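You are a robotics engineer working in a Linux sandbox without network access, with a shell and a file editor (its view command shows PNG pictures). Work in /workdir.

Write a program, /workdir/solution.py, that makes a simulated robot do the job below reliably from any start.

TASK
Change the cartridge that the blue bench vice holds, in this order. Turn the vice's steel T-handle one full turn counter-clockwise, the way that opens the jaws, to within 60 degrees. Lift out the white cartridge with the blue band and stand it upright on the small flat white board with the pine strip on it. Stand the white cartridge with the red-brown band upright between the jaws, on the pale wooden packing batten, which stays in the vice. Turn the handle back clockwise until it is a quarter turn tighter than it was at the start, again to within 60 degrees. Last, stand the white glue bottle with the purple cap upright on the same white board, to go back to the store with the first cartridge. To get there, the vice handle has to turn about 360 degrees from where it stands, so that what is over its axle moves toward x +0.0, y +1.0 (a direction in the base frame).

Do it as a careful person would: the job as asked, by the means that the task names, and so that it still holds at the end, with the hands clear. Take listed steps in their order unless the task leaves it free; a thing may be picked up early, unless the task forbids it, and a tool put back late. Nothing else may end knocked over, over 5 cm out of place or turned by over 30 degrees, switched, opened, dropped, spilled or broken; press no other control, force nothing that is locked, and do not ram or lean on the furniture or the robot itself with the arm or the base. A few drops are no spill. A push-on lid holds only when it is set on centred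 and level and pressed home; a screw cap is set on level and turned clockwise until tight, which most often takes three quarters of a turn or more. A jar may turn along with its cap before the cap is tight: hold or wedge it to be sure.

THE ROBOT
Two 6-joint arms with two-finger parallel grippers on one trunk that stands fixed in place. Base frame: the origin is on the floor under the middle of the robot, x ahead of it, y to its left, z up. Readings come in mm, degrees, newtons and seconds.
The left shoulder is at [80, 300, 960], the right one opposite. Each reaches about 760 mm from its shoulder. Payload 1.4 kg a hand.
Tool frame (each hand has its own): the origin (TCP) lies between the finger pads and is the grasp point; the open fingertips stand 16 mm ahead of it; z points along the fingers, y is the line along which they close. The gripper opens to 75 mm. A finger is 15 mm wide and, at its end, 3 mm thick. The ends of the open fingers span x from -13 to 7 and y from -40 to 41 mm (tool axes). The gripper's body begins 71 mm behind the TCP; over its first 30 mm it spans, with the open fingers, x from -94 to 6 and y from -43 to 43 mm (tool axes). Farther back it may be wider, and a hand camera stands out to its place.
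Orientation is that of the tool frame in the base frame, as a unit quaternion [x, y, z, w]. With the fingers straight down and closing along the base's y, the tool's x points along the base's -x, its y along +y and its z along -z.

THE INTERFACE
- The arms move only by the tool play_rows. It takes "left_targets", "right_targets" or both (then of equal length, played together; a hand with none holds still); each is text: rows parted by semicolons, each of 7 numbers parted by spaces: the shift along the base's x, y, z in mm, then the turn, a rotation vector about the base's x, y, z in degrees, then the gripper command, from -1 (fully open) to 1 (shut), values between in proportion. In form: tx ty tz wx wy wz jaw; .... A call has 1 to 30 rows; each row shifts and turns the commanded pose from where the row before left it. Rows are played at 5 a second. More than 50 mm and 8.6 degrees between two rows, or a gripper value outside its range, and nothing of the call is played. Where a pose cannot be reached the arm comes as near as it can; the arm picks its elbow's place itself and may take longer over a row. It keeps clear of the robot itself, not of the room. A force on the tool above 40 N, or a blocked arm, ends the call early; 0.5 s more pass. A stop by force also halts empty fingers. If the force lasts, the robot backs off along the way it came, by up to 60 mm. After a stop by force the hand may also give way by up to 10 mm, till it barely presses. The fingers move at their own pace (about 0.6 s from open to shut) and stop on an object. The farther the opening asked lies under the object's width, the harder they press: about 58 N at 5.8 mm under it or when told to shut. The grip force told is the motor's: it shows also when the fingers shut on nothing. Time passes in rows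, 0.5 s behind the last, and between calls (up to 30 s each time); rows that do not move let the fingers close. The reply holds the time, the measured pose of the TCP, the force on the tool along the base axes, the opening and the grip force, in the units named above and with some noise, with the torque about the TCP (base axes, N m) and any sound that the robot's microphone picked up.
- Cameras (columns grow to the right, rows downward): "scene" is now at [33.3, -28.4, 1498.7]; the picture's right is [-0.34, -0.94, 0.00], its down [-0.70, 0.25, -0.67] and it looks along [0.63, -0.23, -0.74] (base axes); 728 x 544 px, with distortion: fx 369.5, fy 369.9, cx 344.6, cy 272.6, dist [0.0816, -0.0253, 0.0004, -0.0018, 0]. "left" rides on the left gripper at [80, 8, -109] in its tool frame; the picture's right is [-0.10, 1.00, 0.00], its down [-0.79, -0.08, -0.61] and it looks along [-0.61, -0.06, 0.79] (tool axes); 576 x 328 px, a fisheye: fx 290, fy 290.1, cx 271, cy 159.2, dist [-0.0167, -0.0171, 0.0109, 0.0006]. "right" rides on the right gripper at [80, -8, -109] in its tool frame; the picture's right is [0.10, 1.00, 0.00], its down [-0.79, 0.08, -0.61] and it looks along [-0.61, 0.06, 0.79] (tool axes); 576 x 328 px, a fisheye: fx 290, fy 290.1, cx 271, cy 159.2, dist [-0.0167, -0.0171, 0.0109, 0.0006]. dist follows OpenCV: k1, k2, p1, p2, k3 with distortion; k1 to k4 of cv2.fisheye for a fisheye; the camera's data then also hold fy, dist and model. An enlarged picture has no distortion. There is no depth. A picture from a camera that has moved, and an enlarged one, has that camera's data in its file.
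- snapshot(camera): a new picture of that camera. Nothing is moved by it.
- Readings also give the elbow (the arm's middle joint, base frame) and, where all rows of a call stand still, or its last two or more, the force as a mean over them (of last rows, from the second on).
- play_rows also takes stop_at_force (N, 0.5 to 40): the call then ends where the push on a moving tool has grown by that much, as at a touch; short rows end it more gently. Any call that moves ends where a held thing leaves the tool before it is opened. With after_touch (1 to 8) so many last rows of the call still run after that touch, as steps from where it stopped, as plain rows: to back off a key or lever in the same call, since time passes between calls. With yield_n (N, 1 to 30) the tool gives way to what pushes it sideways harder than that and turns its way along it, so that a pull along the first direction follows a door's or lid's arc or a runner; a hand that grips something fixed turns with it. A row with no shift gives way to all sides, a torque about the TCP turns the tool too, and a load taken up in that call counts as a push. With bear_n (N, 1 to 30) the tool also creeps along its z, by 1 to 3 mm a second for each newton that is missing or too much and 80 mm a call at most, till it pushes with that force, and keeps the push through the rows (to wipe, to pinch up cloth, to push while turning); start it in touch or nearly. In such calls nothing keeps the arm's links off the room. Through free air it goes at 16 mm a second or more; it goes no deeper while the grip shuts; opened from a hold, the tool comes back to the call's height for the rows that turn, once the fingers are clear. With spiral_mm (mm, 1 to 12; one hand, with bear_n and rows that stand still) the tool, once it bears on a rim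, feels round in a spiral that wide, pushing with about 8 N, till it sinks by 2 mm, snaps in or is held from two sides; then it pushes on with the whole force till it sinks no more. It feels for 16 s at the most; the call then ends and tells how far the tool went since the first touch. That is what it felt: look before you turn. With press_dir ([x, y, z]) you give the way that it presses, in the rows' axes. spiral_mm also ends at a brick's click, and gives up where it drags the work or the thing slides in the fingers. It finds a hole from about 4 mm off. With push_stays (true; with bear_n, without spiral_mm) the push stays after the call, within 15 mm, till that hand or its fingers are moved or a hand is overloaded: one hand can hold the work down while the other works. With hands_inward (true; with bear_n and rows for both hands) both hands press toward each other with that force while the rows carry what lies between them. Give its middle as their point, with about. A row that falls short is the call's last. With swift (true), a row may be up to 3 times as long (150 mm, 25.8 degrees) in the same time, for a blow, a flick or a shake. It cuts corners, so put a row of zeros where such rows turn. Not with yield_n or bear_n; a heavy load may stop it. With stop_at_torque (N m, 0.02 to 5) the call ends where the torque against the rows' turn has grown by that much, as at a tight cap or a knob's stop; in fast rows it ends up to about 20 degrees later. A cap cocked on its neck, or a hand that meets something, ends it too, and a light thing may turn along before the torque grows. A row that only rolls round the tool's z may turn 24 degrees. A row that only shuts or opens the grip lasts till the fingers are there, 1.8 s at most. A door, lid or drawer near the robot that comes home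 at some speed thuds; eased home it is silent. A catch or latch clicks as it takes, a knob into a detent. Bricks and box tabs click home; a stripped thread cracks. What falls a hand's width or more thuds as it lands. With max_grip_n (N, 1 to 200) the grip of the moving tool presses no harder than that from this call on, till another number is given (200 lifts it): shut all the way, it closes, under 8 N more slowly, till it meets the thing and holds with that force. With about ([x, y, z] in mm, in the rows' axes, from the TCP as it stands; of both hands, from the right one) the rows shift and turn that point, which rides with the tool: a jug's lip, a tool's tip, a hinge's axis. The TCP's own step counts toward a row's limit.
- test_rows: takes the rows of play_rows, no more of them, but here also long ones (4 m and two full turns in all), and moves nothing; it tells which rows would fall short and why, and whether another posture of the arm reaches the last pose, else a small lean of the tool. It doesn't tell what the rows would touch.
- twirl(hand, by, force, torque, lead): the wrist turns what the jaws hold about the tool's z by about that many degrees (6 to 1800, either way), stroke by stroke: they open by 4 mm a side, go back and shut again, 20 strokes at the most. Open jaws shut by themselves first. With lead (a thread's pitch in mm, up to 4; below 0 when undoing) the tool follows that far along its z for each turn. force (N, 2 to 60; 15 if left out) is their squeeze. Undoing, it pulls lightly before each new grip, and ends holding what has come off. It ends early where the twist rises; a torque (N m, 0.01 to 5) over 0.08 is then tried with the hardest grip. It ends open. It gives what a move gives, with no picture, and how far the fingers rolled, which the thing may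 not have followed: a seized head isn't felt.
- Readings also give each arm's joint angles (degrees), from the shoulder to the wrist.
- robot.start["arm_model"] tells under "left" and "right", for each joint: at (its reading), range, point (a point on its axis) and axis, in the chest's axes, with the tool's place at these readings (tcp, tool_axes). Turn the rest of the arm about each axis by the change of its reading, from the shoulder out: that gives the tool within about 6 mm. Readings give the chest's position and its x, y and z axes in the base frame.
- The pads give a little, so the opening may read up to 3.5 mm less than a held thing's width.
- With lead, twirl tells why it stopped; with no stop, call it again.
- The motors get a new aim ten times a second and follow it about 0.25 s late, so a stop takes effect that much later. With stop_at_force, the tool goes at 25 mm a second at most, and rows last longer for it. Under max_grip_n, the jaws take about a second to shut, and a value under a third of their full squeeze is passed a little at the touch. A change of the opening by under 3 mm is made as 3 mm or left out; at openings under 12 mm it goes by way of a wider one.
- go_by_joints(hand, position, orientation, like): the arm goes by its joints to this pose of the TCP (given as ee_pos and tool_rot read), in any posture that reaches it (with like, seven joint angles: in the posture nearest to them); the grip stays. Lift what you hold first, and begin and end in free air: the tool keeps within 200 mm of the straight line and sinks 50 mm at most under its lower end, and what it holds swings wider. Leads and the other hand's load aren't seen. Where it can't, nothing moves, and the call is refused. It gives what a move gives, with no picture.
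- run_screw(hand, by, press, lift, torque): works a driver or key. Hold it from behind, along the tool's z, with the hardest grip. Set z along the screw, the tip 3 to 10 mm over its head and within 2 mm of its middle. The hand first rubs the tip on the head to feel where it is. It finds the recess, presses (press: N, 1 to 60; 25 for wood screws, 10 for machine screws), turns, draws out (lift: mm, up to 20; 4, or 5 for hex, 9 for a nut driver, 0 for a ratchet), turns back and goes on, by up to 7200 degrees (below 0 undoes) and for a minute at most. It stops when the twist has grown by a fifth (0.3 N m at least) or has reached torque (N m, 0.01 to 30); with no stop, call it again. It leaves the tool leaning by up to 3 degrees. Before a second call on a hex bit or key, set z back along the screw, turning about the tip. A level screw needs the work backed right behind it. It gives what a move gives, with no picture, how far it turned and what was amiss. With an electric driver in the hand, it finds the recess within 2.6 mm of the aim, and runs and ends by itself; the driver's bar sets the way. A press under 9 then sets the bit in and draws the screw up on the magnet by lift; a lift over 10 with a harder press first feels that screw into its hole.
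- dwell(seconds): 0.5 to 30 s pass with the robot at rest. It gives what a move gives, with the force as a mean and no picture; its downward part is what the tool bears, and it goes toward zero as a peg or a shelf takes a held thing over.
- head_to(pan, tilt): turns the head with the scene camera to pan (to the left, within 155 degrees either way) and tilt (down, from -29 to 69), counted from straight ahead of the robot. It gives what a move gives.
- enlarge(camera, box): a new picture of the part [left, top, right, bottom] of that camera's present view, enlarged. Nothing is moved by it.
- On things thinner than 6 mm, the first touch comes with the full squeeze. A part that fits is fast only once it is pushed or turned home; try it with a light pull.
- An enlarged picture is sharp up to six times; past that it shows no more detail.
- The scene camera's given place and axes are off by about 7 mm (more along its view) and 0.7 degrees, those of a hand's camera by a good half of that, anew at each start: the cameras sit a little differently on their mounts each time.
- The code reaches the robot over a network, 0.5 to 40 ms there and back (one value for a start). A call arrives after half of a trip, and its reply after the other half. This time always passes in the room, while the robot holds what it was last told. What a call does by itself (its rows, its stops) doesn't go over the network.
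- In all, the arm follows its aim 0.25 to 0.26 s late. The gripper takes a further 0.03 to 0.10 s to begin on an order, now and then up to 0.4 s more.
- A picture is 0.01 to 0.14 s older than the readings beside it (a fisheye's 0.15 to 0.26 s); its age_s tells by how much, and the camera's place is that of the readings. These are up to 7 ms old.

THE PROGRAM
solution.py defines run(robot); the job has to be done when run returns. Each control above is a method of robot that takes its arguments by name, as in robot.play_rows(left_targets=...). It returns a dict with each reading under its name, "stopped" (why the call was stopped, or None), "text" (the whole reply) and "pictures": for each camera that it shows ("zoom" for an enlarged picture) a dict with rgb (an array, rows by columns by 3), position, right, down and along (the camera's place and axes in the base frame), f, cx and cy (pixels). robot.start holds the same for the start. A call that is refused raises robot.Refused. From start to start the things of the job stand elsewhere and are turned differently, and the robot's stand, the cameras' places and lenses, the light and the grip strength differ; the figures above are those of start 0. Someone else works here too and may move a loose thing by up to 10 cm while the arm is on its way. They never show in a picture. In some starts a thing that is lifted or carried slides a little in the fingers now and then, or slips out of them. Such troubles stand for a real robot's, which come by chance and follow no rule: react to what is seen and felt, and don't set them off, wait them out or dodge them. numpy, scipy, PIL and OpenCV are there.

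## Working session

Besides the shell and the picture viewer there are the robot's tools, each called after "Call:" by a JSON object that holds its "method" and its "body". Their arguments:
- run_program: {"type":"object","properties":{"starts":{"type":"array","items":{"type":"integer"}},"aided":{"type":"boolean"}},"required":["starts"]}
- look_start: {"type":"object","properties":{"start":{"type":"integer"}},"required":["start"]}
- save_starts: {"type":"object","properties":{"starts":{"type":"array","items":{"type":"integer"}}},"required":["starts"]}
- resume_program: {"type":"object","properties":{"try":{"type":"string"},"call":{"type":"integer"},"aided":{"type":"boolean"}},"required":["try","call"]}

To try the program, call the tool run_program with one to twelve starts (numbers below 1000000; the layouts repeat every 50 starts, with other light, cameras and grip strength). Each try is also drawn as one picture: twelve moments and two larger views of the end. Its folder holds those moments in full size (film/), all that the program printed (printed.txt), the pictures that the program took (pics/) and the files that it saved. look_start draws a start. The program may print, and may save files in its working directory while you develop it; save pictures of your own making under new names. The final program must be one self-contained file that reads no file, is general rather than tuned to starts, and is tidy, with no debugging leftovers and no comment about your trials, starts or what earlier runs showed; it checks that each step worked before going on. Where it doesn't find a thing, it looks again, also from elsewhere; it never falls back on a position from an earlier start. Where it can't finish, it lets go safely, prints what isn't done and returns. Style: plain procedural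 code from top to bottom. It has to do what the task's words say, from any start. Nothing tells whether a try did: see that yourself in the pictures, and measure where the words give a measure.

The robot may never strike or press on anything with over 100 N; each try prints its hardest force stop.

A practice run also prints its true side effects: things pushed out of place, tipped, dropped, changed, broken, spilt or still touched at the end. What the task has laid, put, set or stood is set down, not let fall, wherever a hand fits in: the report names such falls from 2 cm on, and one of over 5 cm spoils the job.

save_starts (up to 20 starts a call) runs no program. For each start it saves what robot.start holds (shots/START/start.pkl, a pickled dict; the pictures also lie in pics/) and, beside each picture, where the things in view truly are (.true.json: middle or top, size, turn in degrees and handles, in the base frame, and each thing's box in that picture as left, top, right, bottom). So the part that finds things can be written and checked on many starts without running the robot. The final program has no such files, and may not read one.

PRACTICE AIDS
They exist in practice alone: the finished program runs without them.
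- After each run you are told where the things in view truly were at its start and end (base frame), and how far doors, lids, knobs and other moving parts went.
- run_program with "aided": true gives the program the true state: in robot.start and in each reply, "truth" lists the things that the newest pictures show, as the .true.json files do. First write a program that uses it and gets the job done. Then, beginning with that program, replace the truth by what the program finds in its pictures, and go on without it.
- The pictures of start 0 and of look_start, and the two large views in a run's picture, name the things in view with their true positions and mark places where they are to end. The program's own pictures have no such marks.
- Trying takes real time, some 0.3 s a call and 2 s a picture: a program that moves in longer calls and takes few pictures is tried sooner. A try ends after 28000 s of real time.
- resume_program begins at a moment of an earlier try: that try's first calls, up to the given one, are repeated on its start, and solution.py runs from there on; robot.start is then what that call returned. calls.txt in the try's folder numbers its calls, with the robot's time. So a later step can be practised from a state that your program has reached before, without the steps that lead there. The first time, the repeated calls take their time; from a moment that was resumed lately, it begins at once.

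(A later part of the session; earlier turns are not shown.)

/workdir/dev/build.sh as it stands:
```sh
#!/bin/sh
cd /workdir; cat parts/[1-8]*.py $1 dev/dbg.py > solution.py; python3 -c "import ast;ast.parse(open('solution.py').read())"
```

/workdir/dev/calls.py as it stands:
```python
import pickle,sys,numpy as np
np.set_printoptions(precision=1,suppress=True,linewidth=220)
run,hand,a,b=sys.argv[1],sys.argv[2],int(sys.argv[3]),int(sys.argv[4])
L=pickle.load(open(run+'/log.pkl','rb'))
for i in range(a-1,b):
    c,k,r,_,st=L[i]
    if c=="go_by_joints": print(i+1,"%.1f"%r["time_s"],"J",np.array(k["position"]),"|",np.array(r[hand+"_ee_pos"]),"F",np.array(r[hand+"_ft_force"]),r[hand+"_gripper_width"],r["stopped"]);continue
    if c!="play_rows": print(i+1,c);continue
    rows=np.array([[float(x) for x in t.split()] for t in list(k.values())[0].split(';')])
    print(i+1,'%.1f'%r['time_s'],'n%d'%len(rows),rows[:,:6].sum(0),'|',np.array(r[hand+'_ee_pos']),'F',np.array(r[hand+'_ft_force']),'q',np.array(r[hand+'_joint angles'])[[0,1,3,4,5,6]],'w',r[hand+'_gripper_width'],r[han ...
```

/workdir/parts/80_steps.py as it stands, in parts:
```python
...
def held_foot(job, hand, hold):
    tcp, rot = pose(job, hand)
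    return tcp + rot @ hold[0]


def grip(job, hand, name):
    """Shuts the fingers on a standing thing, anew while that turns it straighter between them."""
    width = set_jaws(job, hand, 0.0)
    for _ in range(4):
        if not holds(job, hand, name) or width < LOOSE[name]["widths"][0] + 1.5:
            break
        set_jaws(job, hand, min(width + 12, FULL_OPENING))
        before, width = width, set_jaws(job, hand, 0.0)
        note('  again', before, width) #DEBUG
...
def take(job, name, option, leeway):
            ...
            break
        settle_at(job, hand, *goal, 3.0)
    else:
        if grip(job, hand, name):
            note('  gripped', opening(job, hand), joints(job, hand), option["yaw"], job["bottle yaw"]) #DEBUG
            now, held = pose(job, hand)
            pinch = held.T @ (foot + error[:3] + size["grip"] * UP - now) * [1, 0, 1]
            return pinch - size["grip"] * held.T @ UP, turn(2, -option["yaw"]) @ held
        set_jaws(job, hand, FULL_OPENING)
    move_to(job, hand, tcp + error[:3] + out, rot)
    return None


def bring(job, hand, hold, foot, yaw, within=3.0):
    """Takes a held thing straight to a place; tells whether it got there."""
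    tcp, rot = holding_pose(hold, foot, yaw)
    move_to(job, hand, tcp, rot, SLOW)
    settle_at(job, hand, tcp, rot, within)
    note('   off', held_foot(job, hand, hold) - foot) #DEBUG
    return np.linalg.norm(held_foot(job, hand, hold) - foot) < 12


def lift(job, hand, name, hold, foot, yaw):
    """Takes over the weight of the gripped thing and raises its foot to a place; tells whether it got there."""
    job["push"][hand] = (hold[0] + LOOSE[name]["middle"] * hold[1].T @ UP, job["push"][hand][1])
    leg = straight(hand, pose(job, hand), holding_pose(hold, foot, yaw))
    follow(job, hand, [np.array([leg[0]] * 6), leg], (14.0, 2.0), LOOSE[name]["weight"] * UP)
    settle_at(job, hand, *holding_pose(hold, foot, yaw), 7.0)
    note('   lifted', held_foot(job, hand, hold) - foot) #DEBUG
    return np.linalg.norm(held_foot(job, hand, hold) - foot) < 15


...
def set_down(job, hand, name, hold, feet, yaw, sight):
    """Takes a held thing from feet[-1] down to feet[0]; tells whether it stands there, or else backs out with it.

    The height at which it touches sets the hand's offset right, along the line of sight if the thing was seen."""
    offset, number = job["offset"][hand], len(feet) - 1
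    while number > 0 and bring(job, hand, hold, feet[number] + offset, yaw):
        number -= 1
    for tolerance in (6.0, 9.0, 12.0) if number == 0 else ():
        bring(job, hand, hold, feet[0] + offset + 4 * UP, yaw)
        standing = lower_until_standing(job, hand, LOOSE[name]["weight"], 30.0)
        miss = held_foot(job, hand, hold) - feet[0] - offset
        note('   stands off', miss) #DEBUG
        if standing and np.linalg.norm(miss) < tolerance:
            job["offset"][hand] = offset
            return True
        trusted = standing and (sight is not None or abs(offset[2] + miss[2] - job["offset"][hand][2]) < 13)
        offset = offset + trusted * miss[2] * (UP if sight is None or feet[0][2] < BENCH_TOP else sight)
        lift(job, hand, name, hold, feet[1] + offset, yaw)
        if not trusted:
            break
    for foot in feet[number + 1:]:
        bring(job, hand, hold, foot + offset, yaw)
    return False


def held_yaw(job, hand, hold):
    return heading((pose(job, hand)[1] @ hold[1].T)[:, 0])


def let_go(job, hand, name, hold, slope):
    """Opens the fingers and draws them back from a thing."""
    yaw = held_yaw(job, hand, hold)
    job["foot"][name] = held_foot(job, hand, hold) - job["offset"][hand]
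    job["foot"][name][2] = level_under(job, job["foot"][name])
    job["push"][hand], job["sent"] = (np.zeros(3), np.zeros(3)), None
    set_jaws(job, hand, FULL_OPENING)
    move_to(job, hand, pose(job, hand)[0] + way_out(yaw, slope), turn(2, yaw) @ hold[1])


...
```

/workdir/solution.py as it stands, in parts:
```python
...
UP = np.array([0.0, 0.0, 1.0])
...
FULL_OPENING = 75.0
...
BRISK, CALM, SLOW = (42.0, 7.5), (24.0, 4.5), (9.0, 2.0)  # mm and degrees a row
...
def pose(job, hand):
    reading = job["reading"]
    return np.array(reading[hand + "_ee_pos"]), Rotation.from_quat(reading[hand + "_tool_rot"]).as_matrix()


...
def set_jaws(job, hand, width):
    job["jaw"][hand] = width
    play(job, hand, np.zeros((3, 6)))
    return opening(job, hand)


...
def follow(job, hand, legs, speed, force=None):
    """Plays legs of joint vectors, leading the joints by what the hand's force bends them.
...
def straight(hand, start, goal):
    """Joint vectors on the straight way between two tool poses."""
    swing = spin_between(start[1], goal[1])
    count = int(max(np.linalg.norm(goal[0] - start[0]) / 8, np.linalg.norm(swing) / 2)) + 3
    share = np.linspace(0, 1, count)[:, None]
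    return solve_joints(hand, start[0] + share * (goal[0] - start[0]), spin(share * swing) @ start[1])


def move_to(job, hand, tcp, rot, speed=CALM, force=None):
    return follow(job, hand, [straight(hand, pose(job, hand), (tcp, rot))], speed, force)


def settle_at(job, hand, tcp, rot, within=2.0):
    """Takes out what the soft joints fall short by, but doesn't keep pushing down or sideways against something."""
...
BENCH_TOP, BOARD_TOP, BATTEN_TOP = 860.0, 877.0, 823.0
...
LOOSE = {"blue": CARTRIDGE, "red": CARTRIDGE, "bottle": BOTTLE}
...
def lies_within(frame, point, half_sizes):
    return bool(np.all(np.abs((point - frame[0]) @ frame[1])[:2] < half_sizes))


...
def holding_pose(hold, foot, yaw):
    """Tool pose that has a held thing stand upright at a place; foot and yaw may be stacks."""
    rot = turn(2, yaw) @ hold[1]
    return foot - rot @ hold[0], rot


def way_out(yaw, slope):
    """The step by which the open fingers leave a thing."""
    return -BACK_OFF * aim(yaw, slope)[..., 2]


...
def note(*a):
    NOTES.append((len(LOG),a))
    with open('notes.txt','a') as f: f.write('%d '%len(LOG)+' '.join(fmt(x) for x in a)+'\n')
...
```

```bash
cd /workdir; python3 dev/calls.py runs/051_start41 left 262 368 | cut -c1-200; cat parts/64_look.py
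```

```text
262 378.9 n5 [-2.   0.6  6.4 -0.2 -0.7  0. ] | [ 498.5  287.8 1081.2] F [ 2.9 -1.6 -3.4] q [ 18.4  -3.2 122.9 -20.  142.7  11.8] w 45.0 60.2  []
263 383.6 n21 [ 100.8 -231.6   24.1    7.7   -4.7  -70.1] | [ 598.    58.5 1096.3] F [ 0.9 -0.6 -1.7] q [ 19.7  20.2  94.3 -19.3  74.7   2.7] w 45.0 59.5  []
264 385.5 n7 [  1.7  -1.6 -15.5   0.9   0.7  -0.4] | [ 598.9   56.8 1078.7] F [-0.1 -0.4 -2.4] q [ 19.8  21.4  95.3 -20.   74.6   2.1] w 45.0 60.0  []
265 snapshot
266 head_to
267 enlarge
268 390.7 n7 [16.3 -6.5  7.9 -0.3 -0.5 -0. ] | [ 615.1   51.6 1090.5] F [-0.2 -0.8 -1.2] q [ 19.8  24.6  89.  -18.   74.4   2.1] w 45.0 60.2  []
269 392.2 n5 [ 1.  -1.4 -4.5  0.1  0.4 -0. ] | [ 616.7   50.8 1081.6] F [ 0.7 -0.1 -2.1] q [ 19.8  25.3  89.3 -18.4  74.4   2.1] w 45.0 60.1  []
270 393.7 n5 [-0.7 -0.6  2.7 -0.1 -0.  -0. ] | [ 616.8   49.5 1085.1] F [ 2.3 -2.2 -2.4] q [ 19.9  25.3  88.6 -17.7  74.5   2.1] w 45.0 59.9  []
271 396.7 n12 [  1.9  -0.5 -60.8  -0.1   0.    0.1] | [ 616.1   49.8 1025.8] F [ 0.6  0.5 -1.5] q [ 19.9  28.8  97.8 -30.7  74.7   2.1] w 45.0 60.1  []
272 398.6 n7 [ 15.1 -12.6   0.5  -0.1   0.2  -0.1] | [ 630.7   38.8 1023.8] F [-1.1  0.5 -3. ] q [ 20.5  32.6  92.  -28.3  75.    2.3] w 45.0 60.0  []
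273 401.3 n8 [ 19.9 -21.5   3.4  -0.2  -0.1   0.1] | [ 647.7   14.3 1015. ] F [-1.   1.2 -0.5] q [ 22.2  38.7  82.  -22.3  75.8   2.8] w 45.1 60.0 stopped in row 8 (left hand): the arm was blocked; th
274 402.0 J [ 653.6   12.8 1069.1] | [ 648.2   14.8 1017.2] F [-0.4 -0.4 -3.1] 45.0 None
275 402.8 J [ 654.6   14.1 1083.5] | [ 649.6   15.5 1021.5] F [-3.6  1.7 -7.9] 45.0 None
276 403.6 J [ 654.6   14.1 1073.5] | [ 649.8   14.7 1022.3] F [ 3.4 -1.3 -3.1] 45.0 None
277 404.3 J [ 654.9   15.3 1074.8] | [ 649.8   14.9 1021.8] F [ 3.  -1.6 -2.6] 45.0 None
278 405.0 J [ 655.3   16.4 1086. ] | [ 649.8   15.2 1022.8] F [-0.6  0.3 -7.5] 45.0 None
279 405.8 J [ 655.3   16.4 1076. ] | [ 650.    15.4 1021.3] F [-1.5 -0.2 -3.1] 45.0 None
280 406.5 J [ 655.6   17.2 1077.7] | [ 650.1   15.2 1022.1] F [ 4.4 -1.7 -3.6] 45.0 None
281 407.3 J [ 656.    18.  1089.3] | [ 650.1   15.3 1022.6] F [-2.1  0.9 -6.7] 45.0 None
282 408.0 J [ 656.    18.  1079.3] | [ 650.2   15.  1021.9] F [ 4.8 -3.1 -2.7] 45.0 None
283 408.8 J [ 656.2   18.9 1080.6] | [ 650.1   15.1 1022. ] F [ 3.2 -1.4 -3.1] 45.0 None
284 409.5 J [ 656.5   19.9 1091.9] | [ 649.9   15.6 1021. ] F [-2.4  1.  -7.4] 45.0 None
285 410.3 J [ 656.5   19.9 1081.9] | [ 649.8   15.  1020.6] F [ 6.3 -3.1 -3.9] 45.0 None
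286 411.1 J [ 665.4   11.4 1083.7] | [ 655.8    9.4 1028.5] F [-10.6   4.1  -4.3] 45.0 None
287 411.9 J [ 677.2   -0.  1086.1] | [ 667.5   -2.3 1030.6] F [-12.    3.8  -4.5] 45.0 None
288 412.7 J [ 689.   -11.4 1088.5] | [ 679.8  -14.4 1032.8] F [-13.2   4.9  -6.3] 45.0 None
289 413.6 J [ 700.4  -22.5 1090.9] | [ 692.1  -25.9 1033.9] F [-14.8   6.5  -5.6] 45.0 None
290 414.4 J [ 703.7  -25.6 1101.5] | [ 696.7  -29.1 1043. ] F [-19.4   7.   -7.5] 45.0 None
291 415.1 J [ 703.7  -25.6 1091.5] | [ 697.4  -30.9 1039.8] F [ 6.1 -3.2 -0.6] 45.0 None
292 415.9 J [ 704.6  -25.9 1085.5] | [ 697.2  -31.5 1037.7] F [10.3 -4.9 -0.1] 45.0 None
293 416.6 J [ 705.6  -26.2 1089.4] | [ 697.3  -31.5 1036.6] F [-18.5   8.1  -5.6] 45.0 None
294 417.4 J [ 705.6  -26.2 1079.4] | [ 697.6  -32.3 1031.3] F [-7.7  3.6 -3. ] 45.0 None
295 418.1 J [ 706.3  -25.9 1076.8] | [ 697.8  -32.5 1029.8] F [-9.3  3.7 -3.4] 45.0 None
296 418.9 J [ 707.   -25.6 1084.1] | [ 697.7  -32.5 1032.1] F [-13.5   4.5  -7.5] 45.0 None
297 419.6 J [ 707.   -25.6 1074.1] | [ 698.   -33.2 1028. ] F [ 2.5 -2.9 -1.4] 45.0 None
298 420.4 J [ 707.5  -24.8 1072.8] | [ 697.9  -33.2 1026.7] F [-2.7 -0.1 -2.2] 45.0 None
299 421.2 J [ 707.9  -24.1 1081.5] | [ 697.5  -31.5 1028.4] F [-11.5   3.4  -5.5] 45.0 None
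300 421.9 J [ 707.9  -24.1 1071.5] | [ 698.4  -32.1 1023.7] F [-4.2  0.9 -1.8] 45.0 None
301 422.7 J [ 709.1  -23.1 1062.9] | [ 698.1  -32.9 1018.5] F [ 1.2 -2.8 -0.3] 45.0 None
302 423.4 J [ 709.6  -22.7 1069.8] | [ 697.6  -32.9 1019. ] F [-7.5  2.  -4.9] 45.0 None
303 424.2 J [ 709.6  -22.7 1059.8] | [ 698.4  -34.3 1016.6] F [-1.8 -0.9 -0.2] 45.0 None
304 424.9 J [ 710.2  -21.3 1057.8] | [ 698.4  -34.  1016.4] F [-0.9 -1.4 -2.7] 45.0 None
305 425.7 J [ 710.9  -19.9 1065.8] | [ 698.2  -33.3 1016.8] F [-9.5  2.4 -4.9] 45.0 None
306 426.4 J [ 710.9  -19.9 1055.8] | [ 698.5  -33.9 1016.3] F [ 1.8 -3.6 -0.6] 45.0 None
307 427.2 J [ 711.4  -18.6 1054. ] | [ 698.5  -34.2 1016. ] F [-8.9  2.1 -3.7] 45.0 None
308 427.9 J [ 712.   -17.3 1062.2] | [ 698.1  -32.9 1016.5] F [-9.2  1.9 -4.5] 45.0 None
309 428.7 J [ 712.   -17.3 1052.2] | [ 699.   -33.1 1015.7] F [-0.5 -2.9  0.6] 45.0 None
310 429.4 J [ 712.4  -16.3 1050.6] | [ 699.3  -33.3 1016.5] F [ 5.6 -5.  -0.8] 45.0 None
311 430.2 J [ 712.8  -15.4 1059. ] | [ 698.7  -32.9 1016.5] F [-9.   0.9 -5.2] 45.0 None
312 431.0 J [ 712.8  -15.4 1049. ] | [ 699.1  -33.1 1015.9] F [ 1.5 -3.   1.2] 45.0 None
313 431.7 J [ 713.1  -14.4 1047.3] | [ 699.2  -33.3 1016.1] F [ 2.9 -4.2  0. ] 45.0 None
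314 432.5 J [ 713.4  -13.4 1055.6] | [ 698.6  -32.4 1015.9] F [-16.1   5.3  -3.5] 45.0 None
315 433.2 J [ 713.4  -13.4 1045.6] | [ 699.3  -33.  1015.8] F [ 3.3 -4.2  0.5] 45.0 None
316 433.9 J [ 713.4  -13.4 1043.5] | [ 699.5  -33.2 1016. ] F [ 9.  -6.5  0.5] 45.0 None
317 434.7 J [ 713.4  -13.3 1036.2] | [ 699.3  -33.5 1015.3] F [-5.4 -0.3 -0.7] 45.0 None
318 435.4 J [ 713.2  -13.2 1028.6] | [ 699.4  -33.7 1015. ] F [ 0.9 -3.4  2.6] 45.0 None
319 436.2 J [ 713.   -13.1 1021.1] | [ 699.1  -33.7 1014.6] F [-7.5  1.4 -0.9] 45.0 None
320 436.9 J [ 712.6  -12.9 1013.7] | [ 699.2  -33.5 1014.1] F [-8.5  0.4 -0.1] 45.0 None
321 437.6 J [ 712.5  -12.8 1011.6] | [ 699.3  -33.7 1014.6] F [ 4.1 -3.6  0.8] 45.0 None
322 438.4 J [ 712.4  -12.8 1009.6] | [ 699.3  -33.6 1014.2] F [ 0.7 -2.4  1.2] 45.0 None
323 439.1 J [ 711.9  -12.5 1002.2] | [ 699.3  -33.8 1013.5] F [-11.5   3.9  -0.3] 45.0 None
324 439.9 J [711.3 -12.2 994.7] | [ 699.4  -34.  1013.1] F [-5.8  0.1  1.7] 45.0 None
325 440.6 J [710.7 -11.9 987.2] | [ 699.8  -34.2 1013.4] F [ 2.4 -3.8  2.6] 45.0 None
326 441.3 J [709.9 -11.5 979.9] | [ 699.8  -34.8 1012.6] F [-0.1 -2.8  4. ] 45.0 None
327 442.1 J [709.7 -11.4 977.9] | [ 699.9  -34.7 1012.1] F [-1.5 -1.7  4.9] 45.0 None
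328 442.8 J [710.3 -11.7 984. ] | [ 699.7  -34.6 1012.6] F [-8.7  1.1  1.1] 45.0 None
329 443.6 J [ 712.3  -12.7 1005.9] | [ 699.8  -34.2 1014.1] F [ 2.  -3.4  3.1] 45.0 None
330 444.3 J [ 713.4  -13.3 1028.5] | [ 700.1  -34.  1015.2] F [ 0.2 -2.6  0.7] 45.0 None
331 445.0 J [ 713.6  -13.5 1045.5] | [ 700.   -33.8 1016.7] F [-0.7 -2.4 -1.7] 45.0 None
332 445.8 J [ 712.5  -10.8 1057.6] | [ 699.5  -33.4 1017.3] F [-1.6 -2.2 -6.1] 45.0 None
333 446.6 J [ 712.    -9.8 1062.1] | [ 699.   -32.8 1017.7] F [-1.4 -2.  -6.7] 45.0 None
334 447.3 J [ 711.8   -9.1 1066.6] | [ 698.2  -30.9 1016.3] F [-10.1   1.5  -6. ] 45.0 None
335 448.1 J [ 711.5   -8.3 1081. ] | [ 696.6  -26.2 1018.6] F [-15.5   5.2  -7. ] 45.0 None
336 448.9 J [ 711.5   -8.3 1071. ] | [ 697.   -26.6 1017.9] F [11.6 -6.9 -0.1] 45.0 None
337 449.6 J [ 711.7   -9.9 1076. ] | [ 696.6  -26.5 1018. ] F [ 8.  -5.4 -0.3] 45.0 None
338 450.4 J [ 711.9  -11.4 1091.1] | [ 697.3  -25.9 1023.7] F [-18.5   5.1  -6.8] 45.0 None
339 451.1 J [ 711.9  -11.4 1081.1] | [ 698.3  -27.4 1023.5] F [ 3.5 -4.  -1.9] 45.0 None
340 451.9 J [ 711.8  -12.8 1083.6] | [ 698.   -28.3 1022.6] F [ 3.4 -2.7 -1.1] 45.0 None
341 452.7 J [ 711.7  -14.1 1096.1] | [ 698.2  -27.8 1028.1] F [-11.8   3.4  -6.5] 45.0 None
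342 453.4 J [ 711.7  -14.1 1086.1] | [ 698.7  -29.4 1026. ] F [10.3 -8.  -1. ] 45.0 None
343 454.2 J [ 712.6  -15.  1079. ] | [ 698.9  -31.7 1021.4] F [ 4.6 -5.   0.3] 45.0 None
344 454.9 J [ 712.9  -15.4 1086.3] | [ 698.4  -31.4 1022.5] F [-9.6  2.6 -6.5] 45.0 None
345 455.7 J [ 712.9  -15.4 1076.3] | [ 699.   -32.1 1021.1] F [ 3.  -3.8 -1.5] 45.0 None
346 456.4 J [ 713.2  -14.8 1074.2] | [ 698.8  -32.4 1020.1] F [ 2.6 -3.9 -1.7] 45.0 None
347 457.2 J [ 713.6  -14.2 1082.2] | [ 698.5  -32.1 1020.6] F [-8.1  1.8 -5.7] 45.0 None
348 457.9 J [ 713.6  -14.2 1072.2] | [ 698.8  -32.7 1019.3] F [ 6.9 -5.9 -1.6] 45.0 None
349 458.7 J [ 714.   -13.4 1070.7] | [ 698.9  -32.9 1018.4] F [ 1.2 -3.4 -2. ] 45.0 None
350 459.4 J [ 714.5  -12.6 1079.3] | [ 698.4  -32.2 1019.2] F [-19.6   6.2  -6.8] 45.0 None
351 460.2 J [ 714.5  -12.6 1069.3] | [ 698.7  -32.4 1017.8] F [ 2.8 -3.8 -1.8] 45.0 None
352 460.9 J [ 714.5  -12.6 1067.2] | [ 698.7  -32.6 1016.7] F [ 3.9 -5.  -0.9] 45.0 None
353 461.7 J [ 714.4  -12.5 1059.9] | [ 698.5  -32.7 1016.6] F [ 4.1 -4.4 -0.9] 45.0 None
354 462.4 J [ 714.3  -12.4 1052.3] | [ 698.6  -32.9 1015.9] F [-2.1 -2.3 -0.9] 45.0 None
355 463.1 J [ 714.   -12.3 1044.8] | [ 698.5  -33.  1015.4] F [-1.3 -1.4 -0.3] 45.0 None
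356 463.9 J [ 713.7  -12.1 1037.5] | [ 698.7  -33.1 1015.6] F [-1.  -1.9 -2.1] 45.0 None
357 464.6 J [ 713.6  -12.  1035.4] | [ 698.6  -33.  1015. ] F [-1.5 -2.6 -0.3] 45.0 None
358 465.4 J [ 713.5  -12.  1033.3] | [ 698.7  -33.1 1015.1] F [ 2.5 -4.1  0.7] 45.0 None
359 466.1 J [ 712.9  -11.7 1026.1] | [ 698.5  -33.1 1014.5] F [-0.8 -2.3  0.4] 45.0 None
360 466.8 J [ 712.3  -11.4 1018.6] | [ 698.6  -33.1 1014.5] F [ 3.6 -4.8  2.1] 45.0 None
361 467.6 J [ 711.6  -11.  1011.2] | [ 698.2  -33.  1013.2] F [-14.2   3.6  -0.8] 45.0 None
362 468.3 J [ 710.8  -10.6 1003.9] | [ 698.2  -33.1 1012.9] F [-11.6   2.1  -0.1] 45.0 None
363 469.1 J [ 710.6  -10.5 1001.9] | [ 698.3  -33.2 1013.2] F [-1.1 -2.5  1.3] 45.0 None
364 470.4 n3 [0. 0. 0. 0. 0. 0.] | [ 706.8  -18.2 1013.1] F [-1.7  1.   1.4] q [ 24.   55.5  54.8 -14.5  80.4   0.8] w 75.0 0.0  []
365 472.1 n6 [-68.9  48.9   8.9  -1.5   1.3  -2.2] | [ 641.7   37.4 1000.3] F [ 5.6 -1.9 -0.6] q [ 20.8  36.3  88.8 -26.1  76.9   1. ] w 75.0 0.0  []
366 485.5 n30 [-382.9  736.9  234.3  -21.1    3.7   97.7] | [ 261.6  780.6 1234.6] F [2.2 3.8 0.9] q [-69.2  12.6  62.9  28.9  84.1   1.1] w 75.0 0.0  ['heard: thud, thud, thud']
367 488.0 n10 [-335.1  -56.1   -5.2  -14.8    3.4   43.3] | [ -74.7  721.4 1238.7] F [ 0.8  1.  -1.3] q [-108.1   11.1   49.    58.8   89.     0. ] w 75.0 0.0  []
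368 head_to


# ---------------------------------------------------------------- looking
# Places are kept as the scene camera sees them. A hand's camera tells how its own readings differ from that:
# an error is the shift (mm) and the turn (degrees) by which things seem displaced to the hand.

GOOD_FIT, FAIR_FIT, POOR_FIT = 0.42, 0.34, 0.2
CLOSE_BLURS, HAND_BLURS = (8.0, 4.0, 2.0, 1.2), (6.0, 3.0, 1.5, 1.0)
# The band or cap that marks each thing: its colour in a picture and its height over the foot.
MARKS = {"blue": ((26, 52, 76), 175.0), "red": ((86, 35, 17), 175.0), "bottle": ((60, 37, 69), 145.0)}
STRIPE_HEIGHT = 79.0


def picture_in(reply, camera, shift):
    picture = dict(reply["pictures"][camera])
    picture["axes"] = np.array([picture["right"], picture["down"], picture["along"]]).T
    picture["position"] = picture["position"] + shift
    picture["dist"] = np.array(picture.get("dist", np.zeros(5)))
    return picture


def face(job, point):
    ray = point - HEAD
    act(job, "head_to", pan=float(heading(ray)), tilt=float(min(np.degrees(np.arctan2(-ray[2], np.hypot(*ray[:2]))), 68)))


def overviews(job):
    """Wide pictures of the work place: first straight at it, then from farther round to either side."""
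    for pan in (0.0, 35.0, -35.0):
        face(job, turn(2, pan) @ job["middle"])
        yield picture_in(act(job, "snapshot", camera="scene"), "scene", job["mount"]["scene"])


def view_from(job, hand, lookout):
    """A picture from a hand held high; its place is set right by the board, if that is known and shows in it."""
    job["jaw"][hand] = FULL_OPENING
    travel(job, hand, lookout, WORK_SPACE)
    picture, tcp = hand_picture(job, hand), pose(job, hand)[0]
    seen = "board" in job and see_by_hand(job, hand, "board", lambda _: placed(board_model(), *job["board"]),
                                          np.zeros(6), 1.0)
    if seen:
        back = spin(-seen[0][3:])
        picture.update(position=back @ (picture["position"] - tcp) + tcp - seen[0][:3], axes=back @ picture["axes"])
    travel(job, hand, job["parked"][hand], WORK_SPACE)
    return picture


def views_by_hand(job):
    """Pictures of the work place from each hand in turn: first straight at it, then from farther round to either side."""
    for pan in (0.0, 35.0, -35.0):
        for hand in SIDE:
            lookout = np.array([heading(job["middle"] - arm_base(hand)) + pan, -22.0, 76.0, 85.0, 0.0, 0.0])
            if joint_room(lookout) > 0 and clearance(hand, lookout, WORK_SPACE, FULL_OPENING)[0] > 15:
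                yield view_from(job, hand, lookout)


def hand_picture(job, hand):
    return picture_in(act(job, "snapshot", camera=hand), hand, pose(job, hand)[1] @ job["mount"][hand])


def close_up(job, point, half_width):
    face(job, point)
    lens = job["robot"].start["pictures"]["scene"]
    half = min(half_width / np.linalg.norm(point - HEAD) * lens["f"], 300) * np.array([1, 0.75])
    box = [int(x) for side in (-1, 1) for x in (lens["cx"], lens["cy"]) + side * half]
    return picture_in(act(job, "enlarge", camera="scene", box=box), "zoom", job["mount"]["scene"])


def known_things(job, without):
    solids = [(slab(*STAND), BLACK)]
    if "vice" in job:
        solids += placed([(slab((45, -350, 800), (700, 700, 825)), PINE)], *job["vice"])
        solids += [] if without == "vice" else placed(vice_model(job["handle"]), *job["vice"])
    if "board" in job and without != "board":
        solids += placed(board_model(), *job["board"])
    for name, foot in job["foot"].items():
        solids += [] if name == without else placed(thing_model(name), foot, turn(2, job["bottle yaw"]))
    return solids


def own_hand(job, hand):
    return placed(hiding(finger_model(opening(job, hand))) + palm_model(-62), *pose(job, hand))


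def scenery(job, without):
    """What the scene camera sees around a thing."""
    return known_things(job, without) + [solid for hand in SIDE for solid in arm_model(hand, joints(job, hand))]


def best_fit(picture, build, seeds, spread, around, blurs):
    return max((fit(picture, build, seed, spread, around, blurs) for seed in seeds), key=lambda result: result[1])


def frame_at(p):
    return np.array([p[0], p[1], 0.0]), turn(2, p[2])


def has_colour(rgb, colour, strength):
    """Which pixels have a colour's hue, with at least a share of its strength."""
    wanted = tones(colour)[1:]
    along, across = np.moveaxis(tones(rgb)[..., 1:] @ unit(np.array([wanted, wanted[::-1] * [1, -1]])).T, -1, 0)
    return (along > strength * np.linalg.norm(wanted)) & (np.abs(across) < 0.21)


def shows_mark(picture, name, model, around):
    """Whether the picture has a thing's band or cap where the fitted model shows it."""
    corners = model[1][0]
    points = np.vstack([corners.mean(0) + share * (corners - corners.mean(0)) for share in (0.3, 0.5, 0.7)])
    columns, rows = np.round(project(picture, points)).astype(int).T
    seen = (first_hit(picture["position"], points, model + around) == 1) & (columns >= 0) & (rows >= 0)
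    seen &= (rows < picture["rgb"].shape[0]) & (columns < picture["rgb"].shape[1])
    return seen.sum() > 5 and has_colour(picture["rgb"][rows[seen], columns[seen]], MARKS[name][0], 0.45).mean() > 0.4


def likely_feet(job, picture, name):
    """Places within reach where patches of a thing's colour would have it stand, the largest patch first."""
    colour, height = MARKS[name]
    patches = cv2.morphologyEx(np.uint8(has_colour(cv2.GaussianBlur(picture["rgb"], (3, 3), 0.6), colour, 0.7)),
                               cv2.MORPH_CLOSE, np.ones((3, 3)))
    _, _, stats, centres = cv2.connectedComponentsWithStats(patches)
    feet = []
    for area, centre in sorted(zip(stats[1:, cv2.CC_STAT_AREA], centres[1:]), key=lambda patch: -patch[0])[:30]:
        batten, board, bench = (on_level(picture, centre, level + height) - height * UP
                                for level in (BATTEN_TOP, BOARD_TOP, BENCH_TOP))
        if "vice" not in job or lies_within(job["vice"], batten, (30, 130)):
            foot = batten
        else:
            foot = board if "board" in job and lies_within(job["board"], board, (100, 150)) else bench
        if area >= 8 and 300 < np.hypot(*foot[:2]) < 1000 and all(np.linalg.norm(foot - f) > 30 for f in feet):
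            feet.append(foot)
    return feet[:5]


def stands_at(job, name, foot, picture=None):
    """Looks for a thing near a place, in the given picture or a new close one, and notes where it stands if it is there."""
    picture, around = picture or close_up(job, foot + 110 * UP, 190), scenery(job, name)

    def build(p):
        return placed(thing_model(name), foot + [p[0], p[1], 0], turn(2, p[2]))

    seeds = [(0, 0, yaw) for yaw in ((0, 45, 90, 135) if name == "bottle" else (0,))]
    p, quality = best_fit(picture, build, seeds, (10, 10, 15), around, CLOSE_BLURS)
    note('stands', name, foot, p, quality, shows_mark(picture, name, build(p), around)) #DEBUG
    if quality < FAIR_FIT or not shows_mark(picture, name, build(p), around):
        return False
    job["foot"][name] = foot + [p[0], p[1], 0]
    if name == "bottle":
        job["bottle yaw"] = p[2]
    return True


def search_by_head(job, name, aside):
    clear_view(job, aside)
    found = any(stands_at(job, name, foot) for picture in overviews(job) for foot in likely_feet(job, picture, name))
    clear_view(job)
    return found


def see_thing(job, name):
    """Finds a standing thing and tells whether it did.

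    It looks where the thing was last, then anywhere, then with the arms swung aside, then with the hands' cameras."""
    last = job["foot"].pop(name, None)
    if last is not None and stands_at(job, name, last) or any(search_by_head(job, name, aside) for aside in (False, True)):
        return True
    return any(stands_at(job, name, foot) or "board" in job and stands_at(job, name, foot, picture)
               for picture in views_by_hand(job) for foot in likely_feet(job, picture, name))


def find_vice(job):
    """Finds the vice round the cartridge that it holds, and the scene camera's true height by it."""
    if not see_thing(job, "blue"):
        raise Trouble("the vice with the blue-band cartridge isn't in sight")
    foot = job["foot"]["blue"]
    picture, around = close_up(job, foot - 70 * unit(foot * [1, 1, 0]), 280), hiding(scenery(job, "vice"))

    def build(p):
        return placed(vice_model(0.0)[:-4], p[:3], turn(2, p[3]))

    seeds = [(foot[0], foot[1], 0, heading(foot) + yaw) for yaw in range(-80, 81, 20)]
    p = best_fit(picture, build, seeds, (16, 16, 7, 8), around, CLOSE_BLURS[:3])[0]
    p, quality = fit(picture, build, p, (6, 6, 7, 2), around, CLOSE_BLURS)
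    note('vice', p, quality) #DEBUG
    if quality < GOOD_FIT:
        raise Trouble("the vice can't be made out")
    job["mount"]["scene"] = job["mount"]["scene"] - p[2] * UP
    job["vice"], job["handle"] = frame_at(p[[0, 1, 3]]), 0.0
    job["middle"] = job["vice"][0] + job["vice"][1] @ [100, 200, 900]
    clear_view(job)


def shows_handle(job, picture, near, doubt):
    """Notes the handle's angle if a picture shows it; of its two like ends, the one nearer to the given angle counts."""
    (origin, rot), around = job["vice"], known_things(job, "vice")
    body = placed(vice_model(near)[:-4], origin, rot)
    shift = fit(picture, lambda p: placed(body, p), (0, 0, 0), [doubt] * 3, around, CLOSE_BLURS[1:])[0]
    seeds = [(*shift, near + angle) for angle in range(-90, 90, 15)]
    p, quality = best_fit(picture, lambda p: placed(vice_model(p[3])[-4:], origin + p[:3], rot), seeds,
                          [doubt / 2] * 3 + [6], around + placed(body, shift), (2.5, 1.2))
    note('handle', near, p, quality) #DEBUG
    if quality > FAIR_FIT:
        job["handle"] = near + wrap(p[3] - near, 180)
    return quality > FAIR_FIT


def see_handle(job):
    """Reads how far the handle is turned: roughly by the travel of the jaw since the first look, then finely by its bar."""
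    (origin, rot), near = job["vice"], job["handle"]
    picture = close_up(job, origin + rot @ [-110, 0, 790], 200)
    p, quality = fit(picture, lambda p: placed(vice_model(p[3])[:-4], origin + p[:3], rot), (0, 0, 0, near), (3, 3, 3, 250),
                     known_things(job, "vice"), (*CLOSE_BLURS[1:], 0.8))
    if quality > FAIR_FIT:
        by_jaw = p[3] - job.setdefault("jaw bias", p[3] - near)
        note('jaw', near, by_jaw, quality) #DEBUG
        near = by_jaw + np.clip(near - by_jaw, -30, 30)
    seen = shows_handle(job, picture, near, 3.0) or any(shows_handle(job, view, near, 10.0) for view in views_by_hand(job))
    if not seen and ("handle at first" not in job or abs(near - job["handle"]) > 60):
        raise Trouble("the vice's handle isn't in sight")
    job.setdefault("handle at first", job["handle"])


def board_lies_at(job, guess):
    picture = close_up(job, np.array([guess[0], guess[1], BOARD_TOP]), 260)
    p, quality = fit(picture, lambda p: placed(board_model(), *frame_at(p)), guess, (10, 10, 3),
                     scenery(job, "board"), CLOSE_BLURS)
    note('board', guess, p, quality) #DEBUG
    if quality >= GOOD_FIT:
        facing = heading(job["vice"][1][:, 0])
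        job["board"] = frame_at((p[0], p[1], facing + wrap(p[2] - facing, 180)))
    return quality >= GOOD_FIT


def see_board(job):
    """Finds the board, first where it was last, then anywhere on the bench near the vice; tells whether it did."""
    if "board" in job and board_lies_at(job, (*job["board"][0][:2], heading(job["board"][1][:, 0]))):
        return True
    origin, rot = job["vice"]
    for picture in overviews(job):
        for yaws in ((0,), (-35, 35, 90)):
            seeds = [(*(origin + rot @ [190, along, 0])[:2], heading(rot[:, 0]) + yaw)
                     for along in range(-80, 400, 100) for yaw in yaws]
            guess = best_fit(picture, lambda p: placed(board_model(), *frame_at(p)), seeds, (40, 40, 10),
                             scenery(job, "board"), (4.0, 2.0, 1.0))[0]
            if board_lies_at(job, guess):
                return True
    return False


def board_has_moved(job):
    """Looks at the board past the arm; tells whether it now lies elsewhere."""
    before = job["board"]
    see_board(job)
    moved = np.abs(before[0] - job["board"][0] + 100 * (before[1] - job["board"][1]).T).max() > 10
    if not moved:
        job["board"] = before
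    return moved


def survey(job):
    if not see_board(job):
        raise Trouble("the white board isn't in sight")
    for name in LOOSE:
        see_thing(job, name)


def see_mount(job, hand):
    """How far the hand's camera sits from its given place, in the tool frame, by where it shows the fingers."""
    picture, (tcp, rot) = picture_in(job["reading"], hand, np.zeros(3)), pose(job, hand)
    fingers = finger_model(opening(job, hand))
    p, quality = fit(picture, lambda p: placed(fingers, tcp + rot @ p, rot), (0, 0, 0), (3, 3, 3),
                     placed(palm_model(-47), tcp, rot), (4.0, 2.0, 1.0))
    return -p if quality > FAIR_FIT else np.zeros(3)


def see_by_hand(job, hand, name, build, error, doubt):
    """Fits the model build(angle) for a small angle along with the hand's error, as far from the given one as doubt allows.

    Returns the error and the angle, or None where the picture doesn't show the thing.
    A white thing's outline may be faint against the room behind it, so its coloured mark decides."""
    picture, tcp = hand_picture(job, hand), pose(job, hand)[0]

    def displaced(model, p):
        return placed(placed(model, p[:3] - tcp), tcp, spin(p[3:6]))

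    def whole(p):
        return displaced(build(p[6]), p)

    around = own_hand(job, hand) + displaced(known_things(job, name), error)
    p, quality = fit(picture, whole, (*error, 0), (*doubt * np.repeat([11, 3], 3), 5), around, HAND_BLURS)
    note('hand', hand, name, p, quality, name in MARKS and shows_mark(picture, name, whole(p), around)) #DEBUG
    seen = quality > POOR_FIT and shows_mark(picture, name, whole(p), around) if name in MARKS else quality > FAIR_FIT
    return (p[:6], p[6]) if seen else None


def see_slide(job, hand, name, hold, pitch):
    """The hold of a cartridge, set right by how far the hand's camera shows it slid in the fingers."""
    picture, (tcp, rot) = hand_picture(job, hand), pose(job, hand)
    upright, grip = rot @ aim(0.0, pitch).T, CARTRIDGE["grip"]
    hanging = placed(thing_model(name), -grip * UP)

    def build(p):
        return placed(placed(hanging, p[:3], spin([p[3], p[4], 0])), tcp + rot @ CARTRIDGE["pinch"], upright)

    seeds = [(ahead, 0, up, 0, 0) for ahead, up in ((0, 0), (-14, -7), (14, -7), (0, -22))]
    p, quality = best_fit(picture, build, seeds, (6, 1.5, 7, 1.5, 2), own_hand(job, hand), HAND_BLURS)
    note('slide', name, p, quality) #DEBUG
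    if quality < GOOD_FIT:
        return hold
    return CARTRIDGE["pinch"] + hold[1].T @ (p[:3] * [1, 0, 1] - grip * UP), hold[1]


def see_sag(job, hand, hold, pitch):
    """The hold of the bottle, set right by how far the hand's camera shows its label's purple stripe sunk in the fingers."""
    picture, (tcp, rot) = hand_picture(job, hand), pose(job, hand)
    across, sunk = np.meshgrid(np.linspace(-0.55, 0.55, 50) * opening(job, hand), np.arange(-15.0, 55.0))
    points = np.stack([np.full_like(sunk, -15), across, STRIPE_HEIGHT - BOTTLE["grip"] - sunk], -1)
    pixels = project(picture, tcp + (BOTTLE["pinch"] + points @ aim(0.0, pitch)) @ rot.T)
    colours = cv2.remap(cv2.GaussianBlur(picture["rgb"], (0, 0), 1), np.float32(pixels), None, cv2.INTER_LINEAR)
    stripe = sunk[has_colour(colours, MARKS["bottle"][0], 0.6)]
    note('sag', len(stripe), np.median(stripe) if len(stripe) else 0) #DEBUG
    if len(stripe) < 10 or np.median(stripe) < 11:
        return hold
    return BOTTLE["pinch"] - (BOTTLE["grip"] + np.median(stripe)) * hold[1].T @ UP, hold[1]


def see_held(job, hand, name, foot, yaw):
    """Notes how far a hand's readings put a held thing's foot from where the scene camera shows it.

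    Returns the line of sight, along which that stays in doubt, as a step of 1 mm up; None if the thing isn't seen."""
    offset, across = job["offset"][hand], opening(job, hand) > 58
    picture = close_up(job, foot - offset + 40 * UP, 200)
    around = known_things(job, name) + placed(arm_model(hand, joints(job, hand)) + own_hand(job, hand), -offset)
    model = placed(thing_model(name), np.zeros(3), turn(2, yaw + 90 * across))
    likely, spread = (*offset, 0, 0), (8, 8, 6, 2, 2)
    p, quality = fit(picture, lambda p: placed(model, foot - p[:3], spin([p[3], p[4], 0])), likely, spread,
                     around, CLOSE_BLURS)
    note('held', hand, name, offset, p, quality) #DEBUG
    if quality < GOOD_FIT or np.linalg.norm((p - likely) / spread) > 4.2:
        return None
    job["offset"][hand], sight = p[:3], picture["position"] - foot
    return sight / sight[2]
```

```bash
cd /workdir; cp -r parts dev/parts_v3; python3 - <<'E'
p='parts/80_steps.py'
s=open(p).read()
s=s.replace('''    return tcp + rot @ hold[0]


def grip(''','''    return tcp + rot @ hold[0]


def guided(job, hand, hold, foot):
    """A goal for a held thing's foot. Between the jaws it is shifted across to where they have it, so as not to push them."""
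    now, across = held_foot(job, hand, hold), job["vice"][1][:, 0]
    seen = now - job["offset"][hand]
    return foot + (seen[2] < BENCH_TOP and lies_within(job["vice"], seen, (20, 95))) * (across @ (now - foot)) * across


def grip(''')
s=s.replace('''    tcp, rot = holding_pose(hold, foot, yaw)
    move_to(job, hand, tcp, rot, SLOW)
    settle_at(job, hand, tcp, rot, within)
''','''    move_to(job, hand, *holding_pose(hold, guided(job, hand, hold, foot), yaw), SLOW)
    settle_at(job, hand, *holding_pose(hold, guided(job, hand, hold, foot), yaw), within)
''')
s=s.replace('''    leg = straight(hand, pose(job, hand), holding_pose(hold, foot, yaw))
    follow(job, hand, [np.array([leg[0]] * 6), leg], (14.0, 2.0), LOOSE[name]["weight"] * UP)
    settle_at(job, hand, *holding_pose(hold, foot, yaw), 7.0)
''','''    leg = straight(hand, pose(job, hand), holding_pose(hold, guided(job, hand, hold, foot), yaw))
    follow(job, hand, [np.array([leg[0]] * 6), leg], (14.0, 2.0), LOOSE[name]["weight"] * UP)
    settle_at(job, hand, *holding_pose(hold, guided(job, hand, hold, foot), yaw), 7.0)
''')
s=s.replace('''        miss = held_foot(job, hand, hold) - feet[0] - offset
''','''        miss = held_foot(job, hand, hold) - guided(job, hand, hold, feet[0] + offset)
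''')
s=s.replace('''    """Opens the fingers and draws them back from a thing."""
    yaw = held_yaw(job, hand, hold)
''','''    """Opens the fingers, takes back what the arm springs by, and draws them away from a thing."""
    yaw, before = held_yaw(job, hand, hold), pose(job, hand)
''')
s=s.replace('''    set_jaws(job, hand, FULL_OPENING)
    move_to(job, hand, pose(job, hand)[0] + way_out(yaw, slope)''','''    set_jaws(job, hand, FULL_OPENING)
    note('   spring', pose(job, hand)[0] - before[0]) #DEBUG
    move_to(job, hand, *before)
    move_to(job, hand, pose(job, hand)[0] + way_out(yaw, slope)''')
open(p,'w').write(s)
E
diff dev/parts_v3/80_steps.py parts/80_steps.py; sh dev/build.sh; python3 -c "import ast;ast.parse(open('solution.py').read())"; cat dev/sum.sh; cat dev/final.sh
```

```text
9a10,16
> def guided(job, hand, hold, foot):
>     """A goal for a held thing's foot. Between the jaws it is shifted across to where they have it, so as not to push them."""
>     now, across = held_foot(job, hand, hold), job["vice"][1][:, 0]
>     seen = now - job["offset"][hand]
>     return foot + (seen[2] < BENCH_TOP and lies_within(job["vice"], seen, (20, 95))) * (across @ (now - foot)) * across
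> 
> 
59,61c66,67
<     tcp, rot = holding_pose(hold, foot, yaw)
<     move_to(job, hand, tcp, rot, SLOW)
<     settle_at(job, hand, tcp, rot, within)
---
>     move_to(job, hand, *holding_pose(hold, guided(job, hand, hold, foot), yaw), SLOW)
>     settle_at(job, hand, *holding_pose(hold, guided(job, hand, hold, foot), yaw), within)
69c75
<     leg = straight(hand, pose(job, hand), holding_pose(hold, foot, yaw))
---
>     leg = straight(hand, pose(job, hand), holding_pose(hold, guided(job, hand, hold, foot), yaw))
71c77
<     settle_at(job, hand, *holding_pose(hold, foot, yaw), 7.0)
---
>     settle_at(job, hand, *holding_pose(hold, guided(job, hand, hold, foot), yaw), 7.0)
103c109
<         miss = held_foot(job, hand, hold) - feet[0] - offset
---
>         miss = held_foot(job, hand, hold) - guided(job, hand, hold, feet[0] + offset)
123,124c129,130
<     """Opens the fingers and draws them back from a thing."""
<     yaw = held_yaw(job, hand, hold)
---
>     """Opens the fingers, takes back what the arm springs by, and draws them away from a thing."""
>     yaw, before = held_yaw(job, hand, hold), pose(job, hand)
128a135,136
>     note('   spring', pose(job, hand)[0] - before[0]) #DEBUG
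>     move_to(job, hand, *before)
for d in "$@"; do echo "== $d $(cat $d/printed.txt)"; cut -c1-170 $d/notes.txt | grep -E "again|gripped|held|slide|stands off|lifted|SOUND|STOP|False$|^[0-9]+ (blue|red|bottle)" | grep -v "hand .* vice" | sed "s/np.float64//g; s/'//g; s/\(\.[0-9]\)[0-9]\{4,\}/\1/g; s/  */ /g"; done
cd /workdir; cat parts/[1-8]*.py | grep -v '#DEBUG' > solution.py
```

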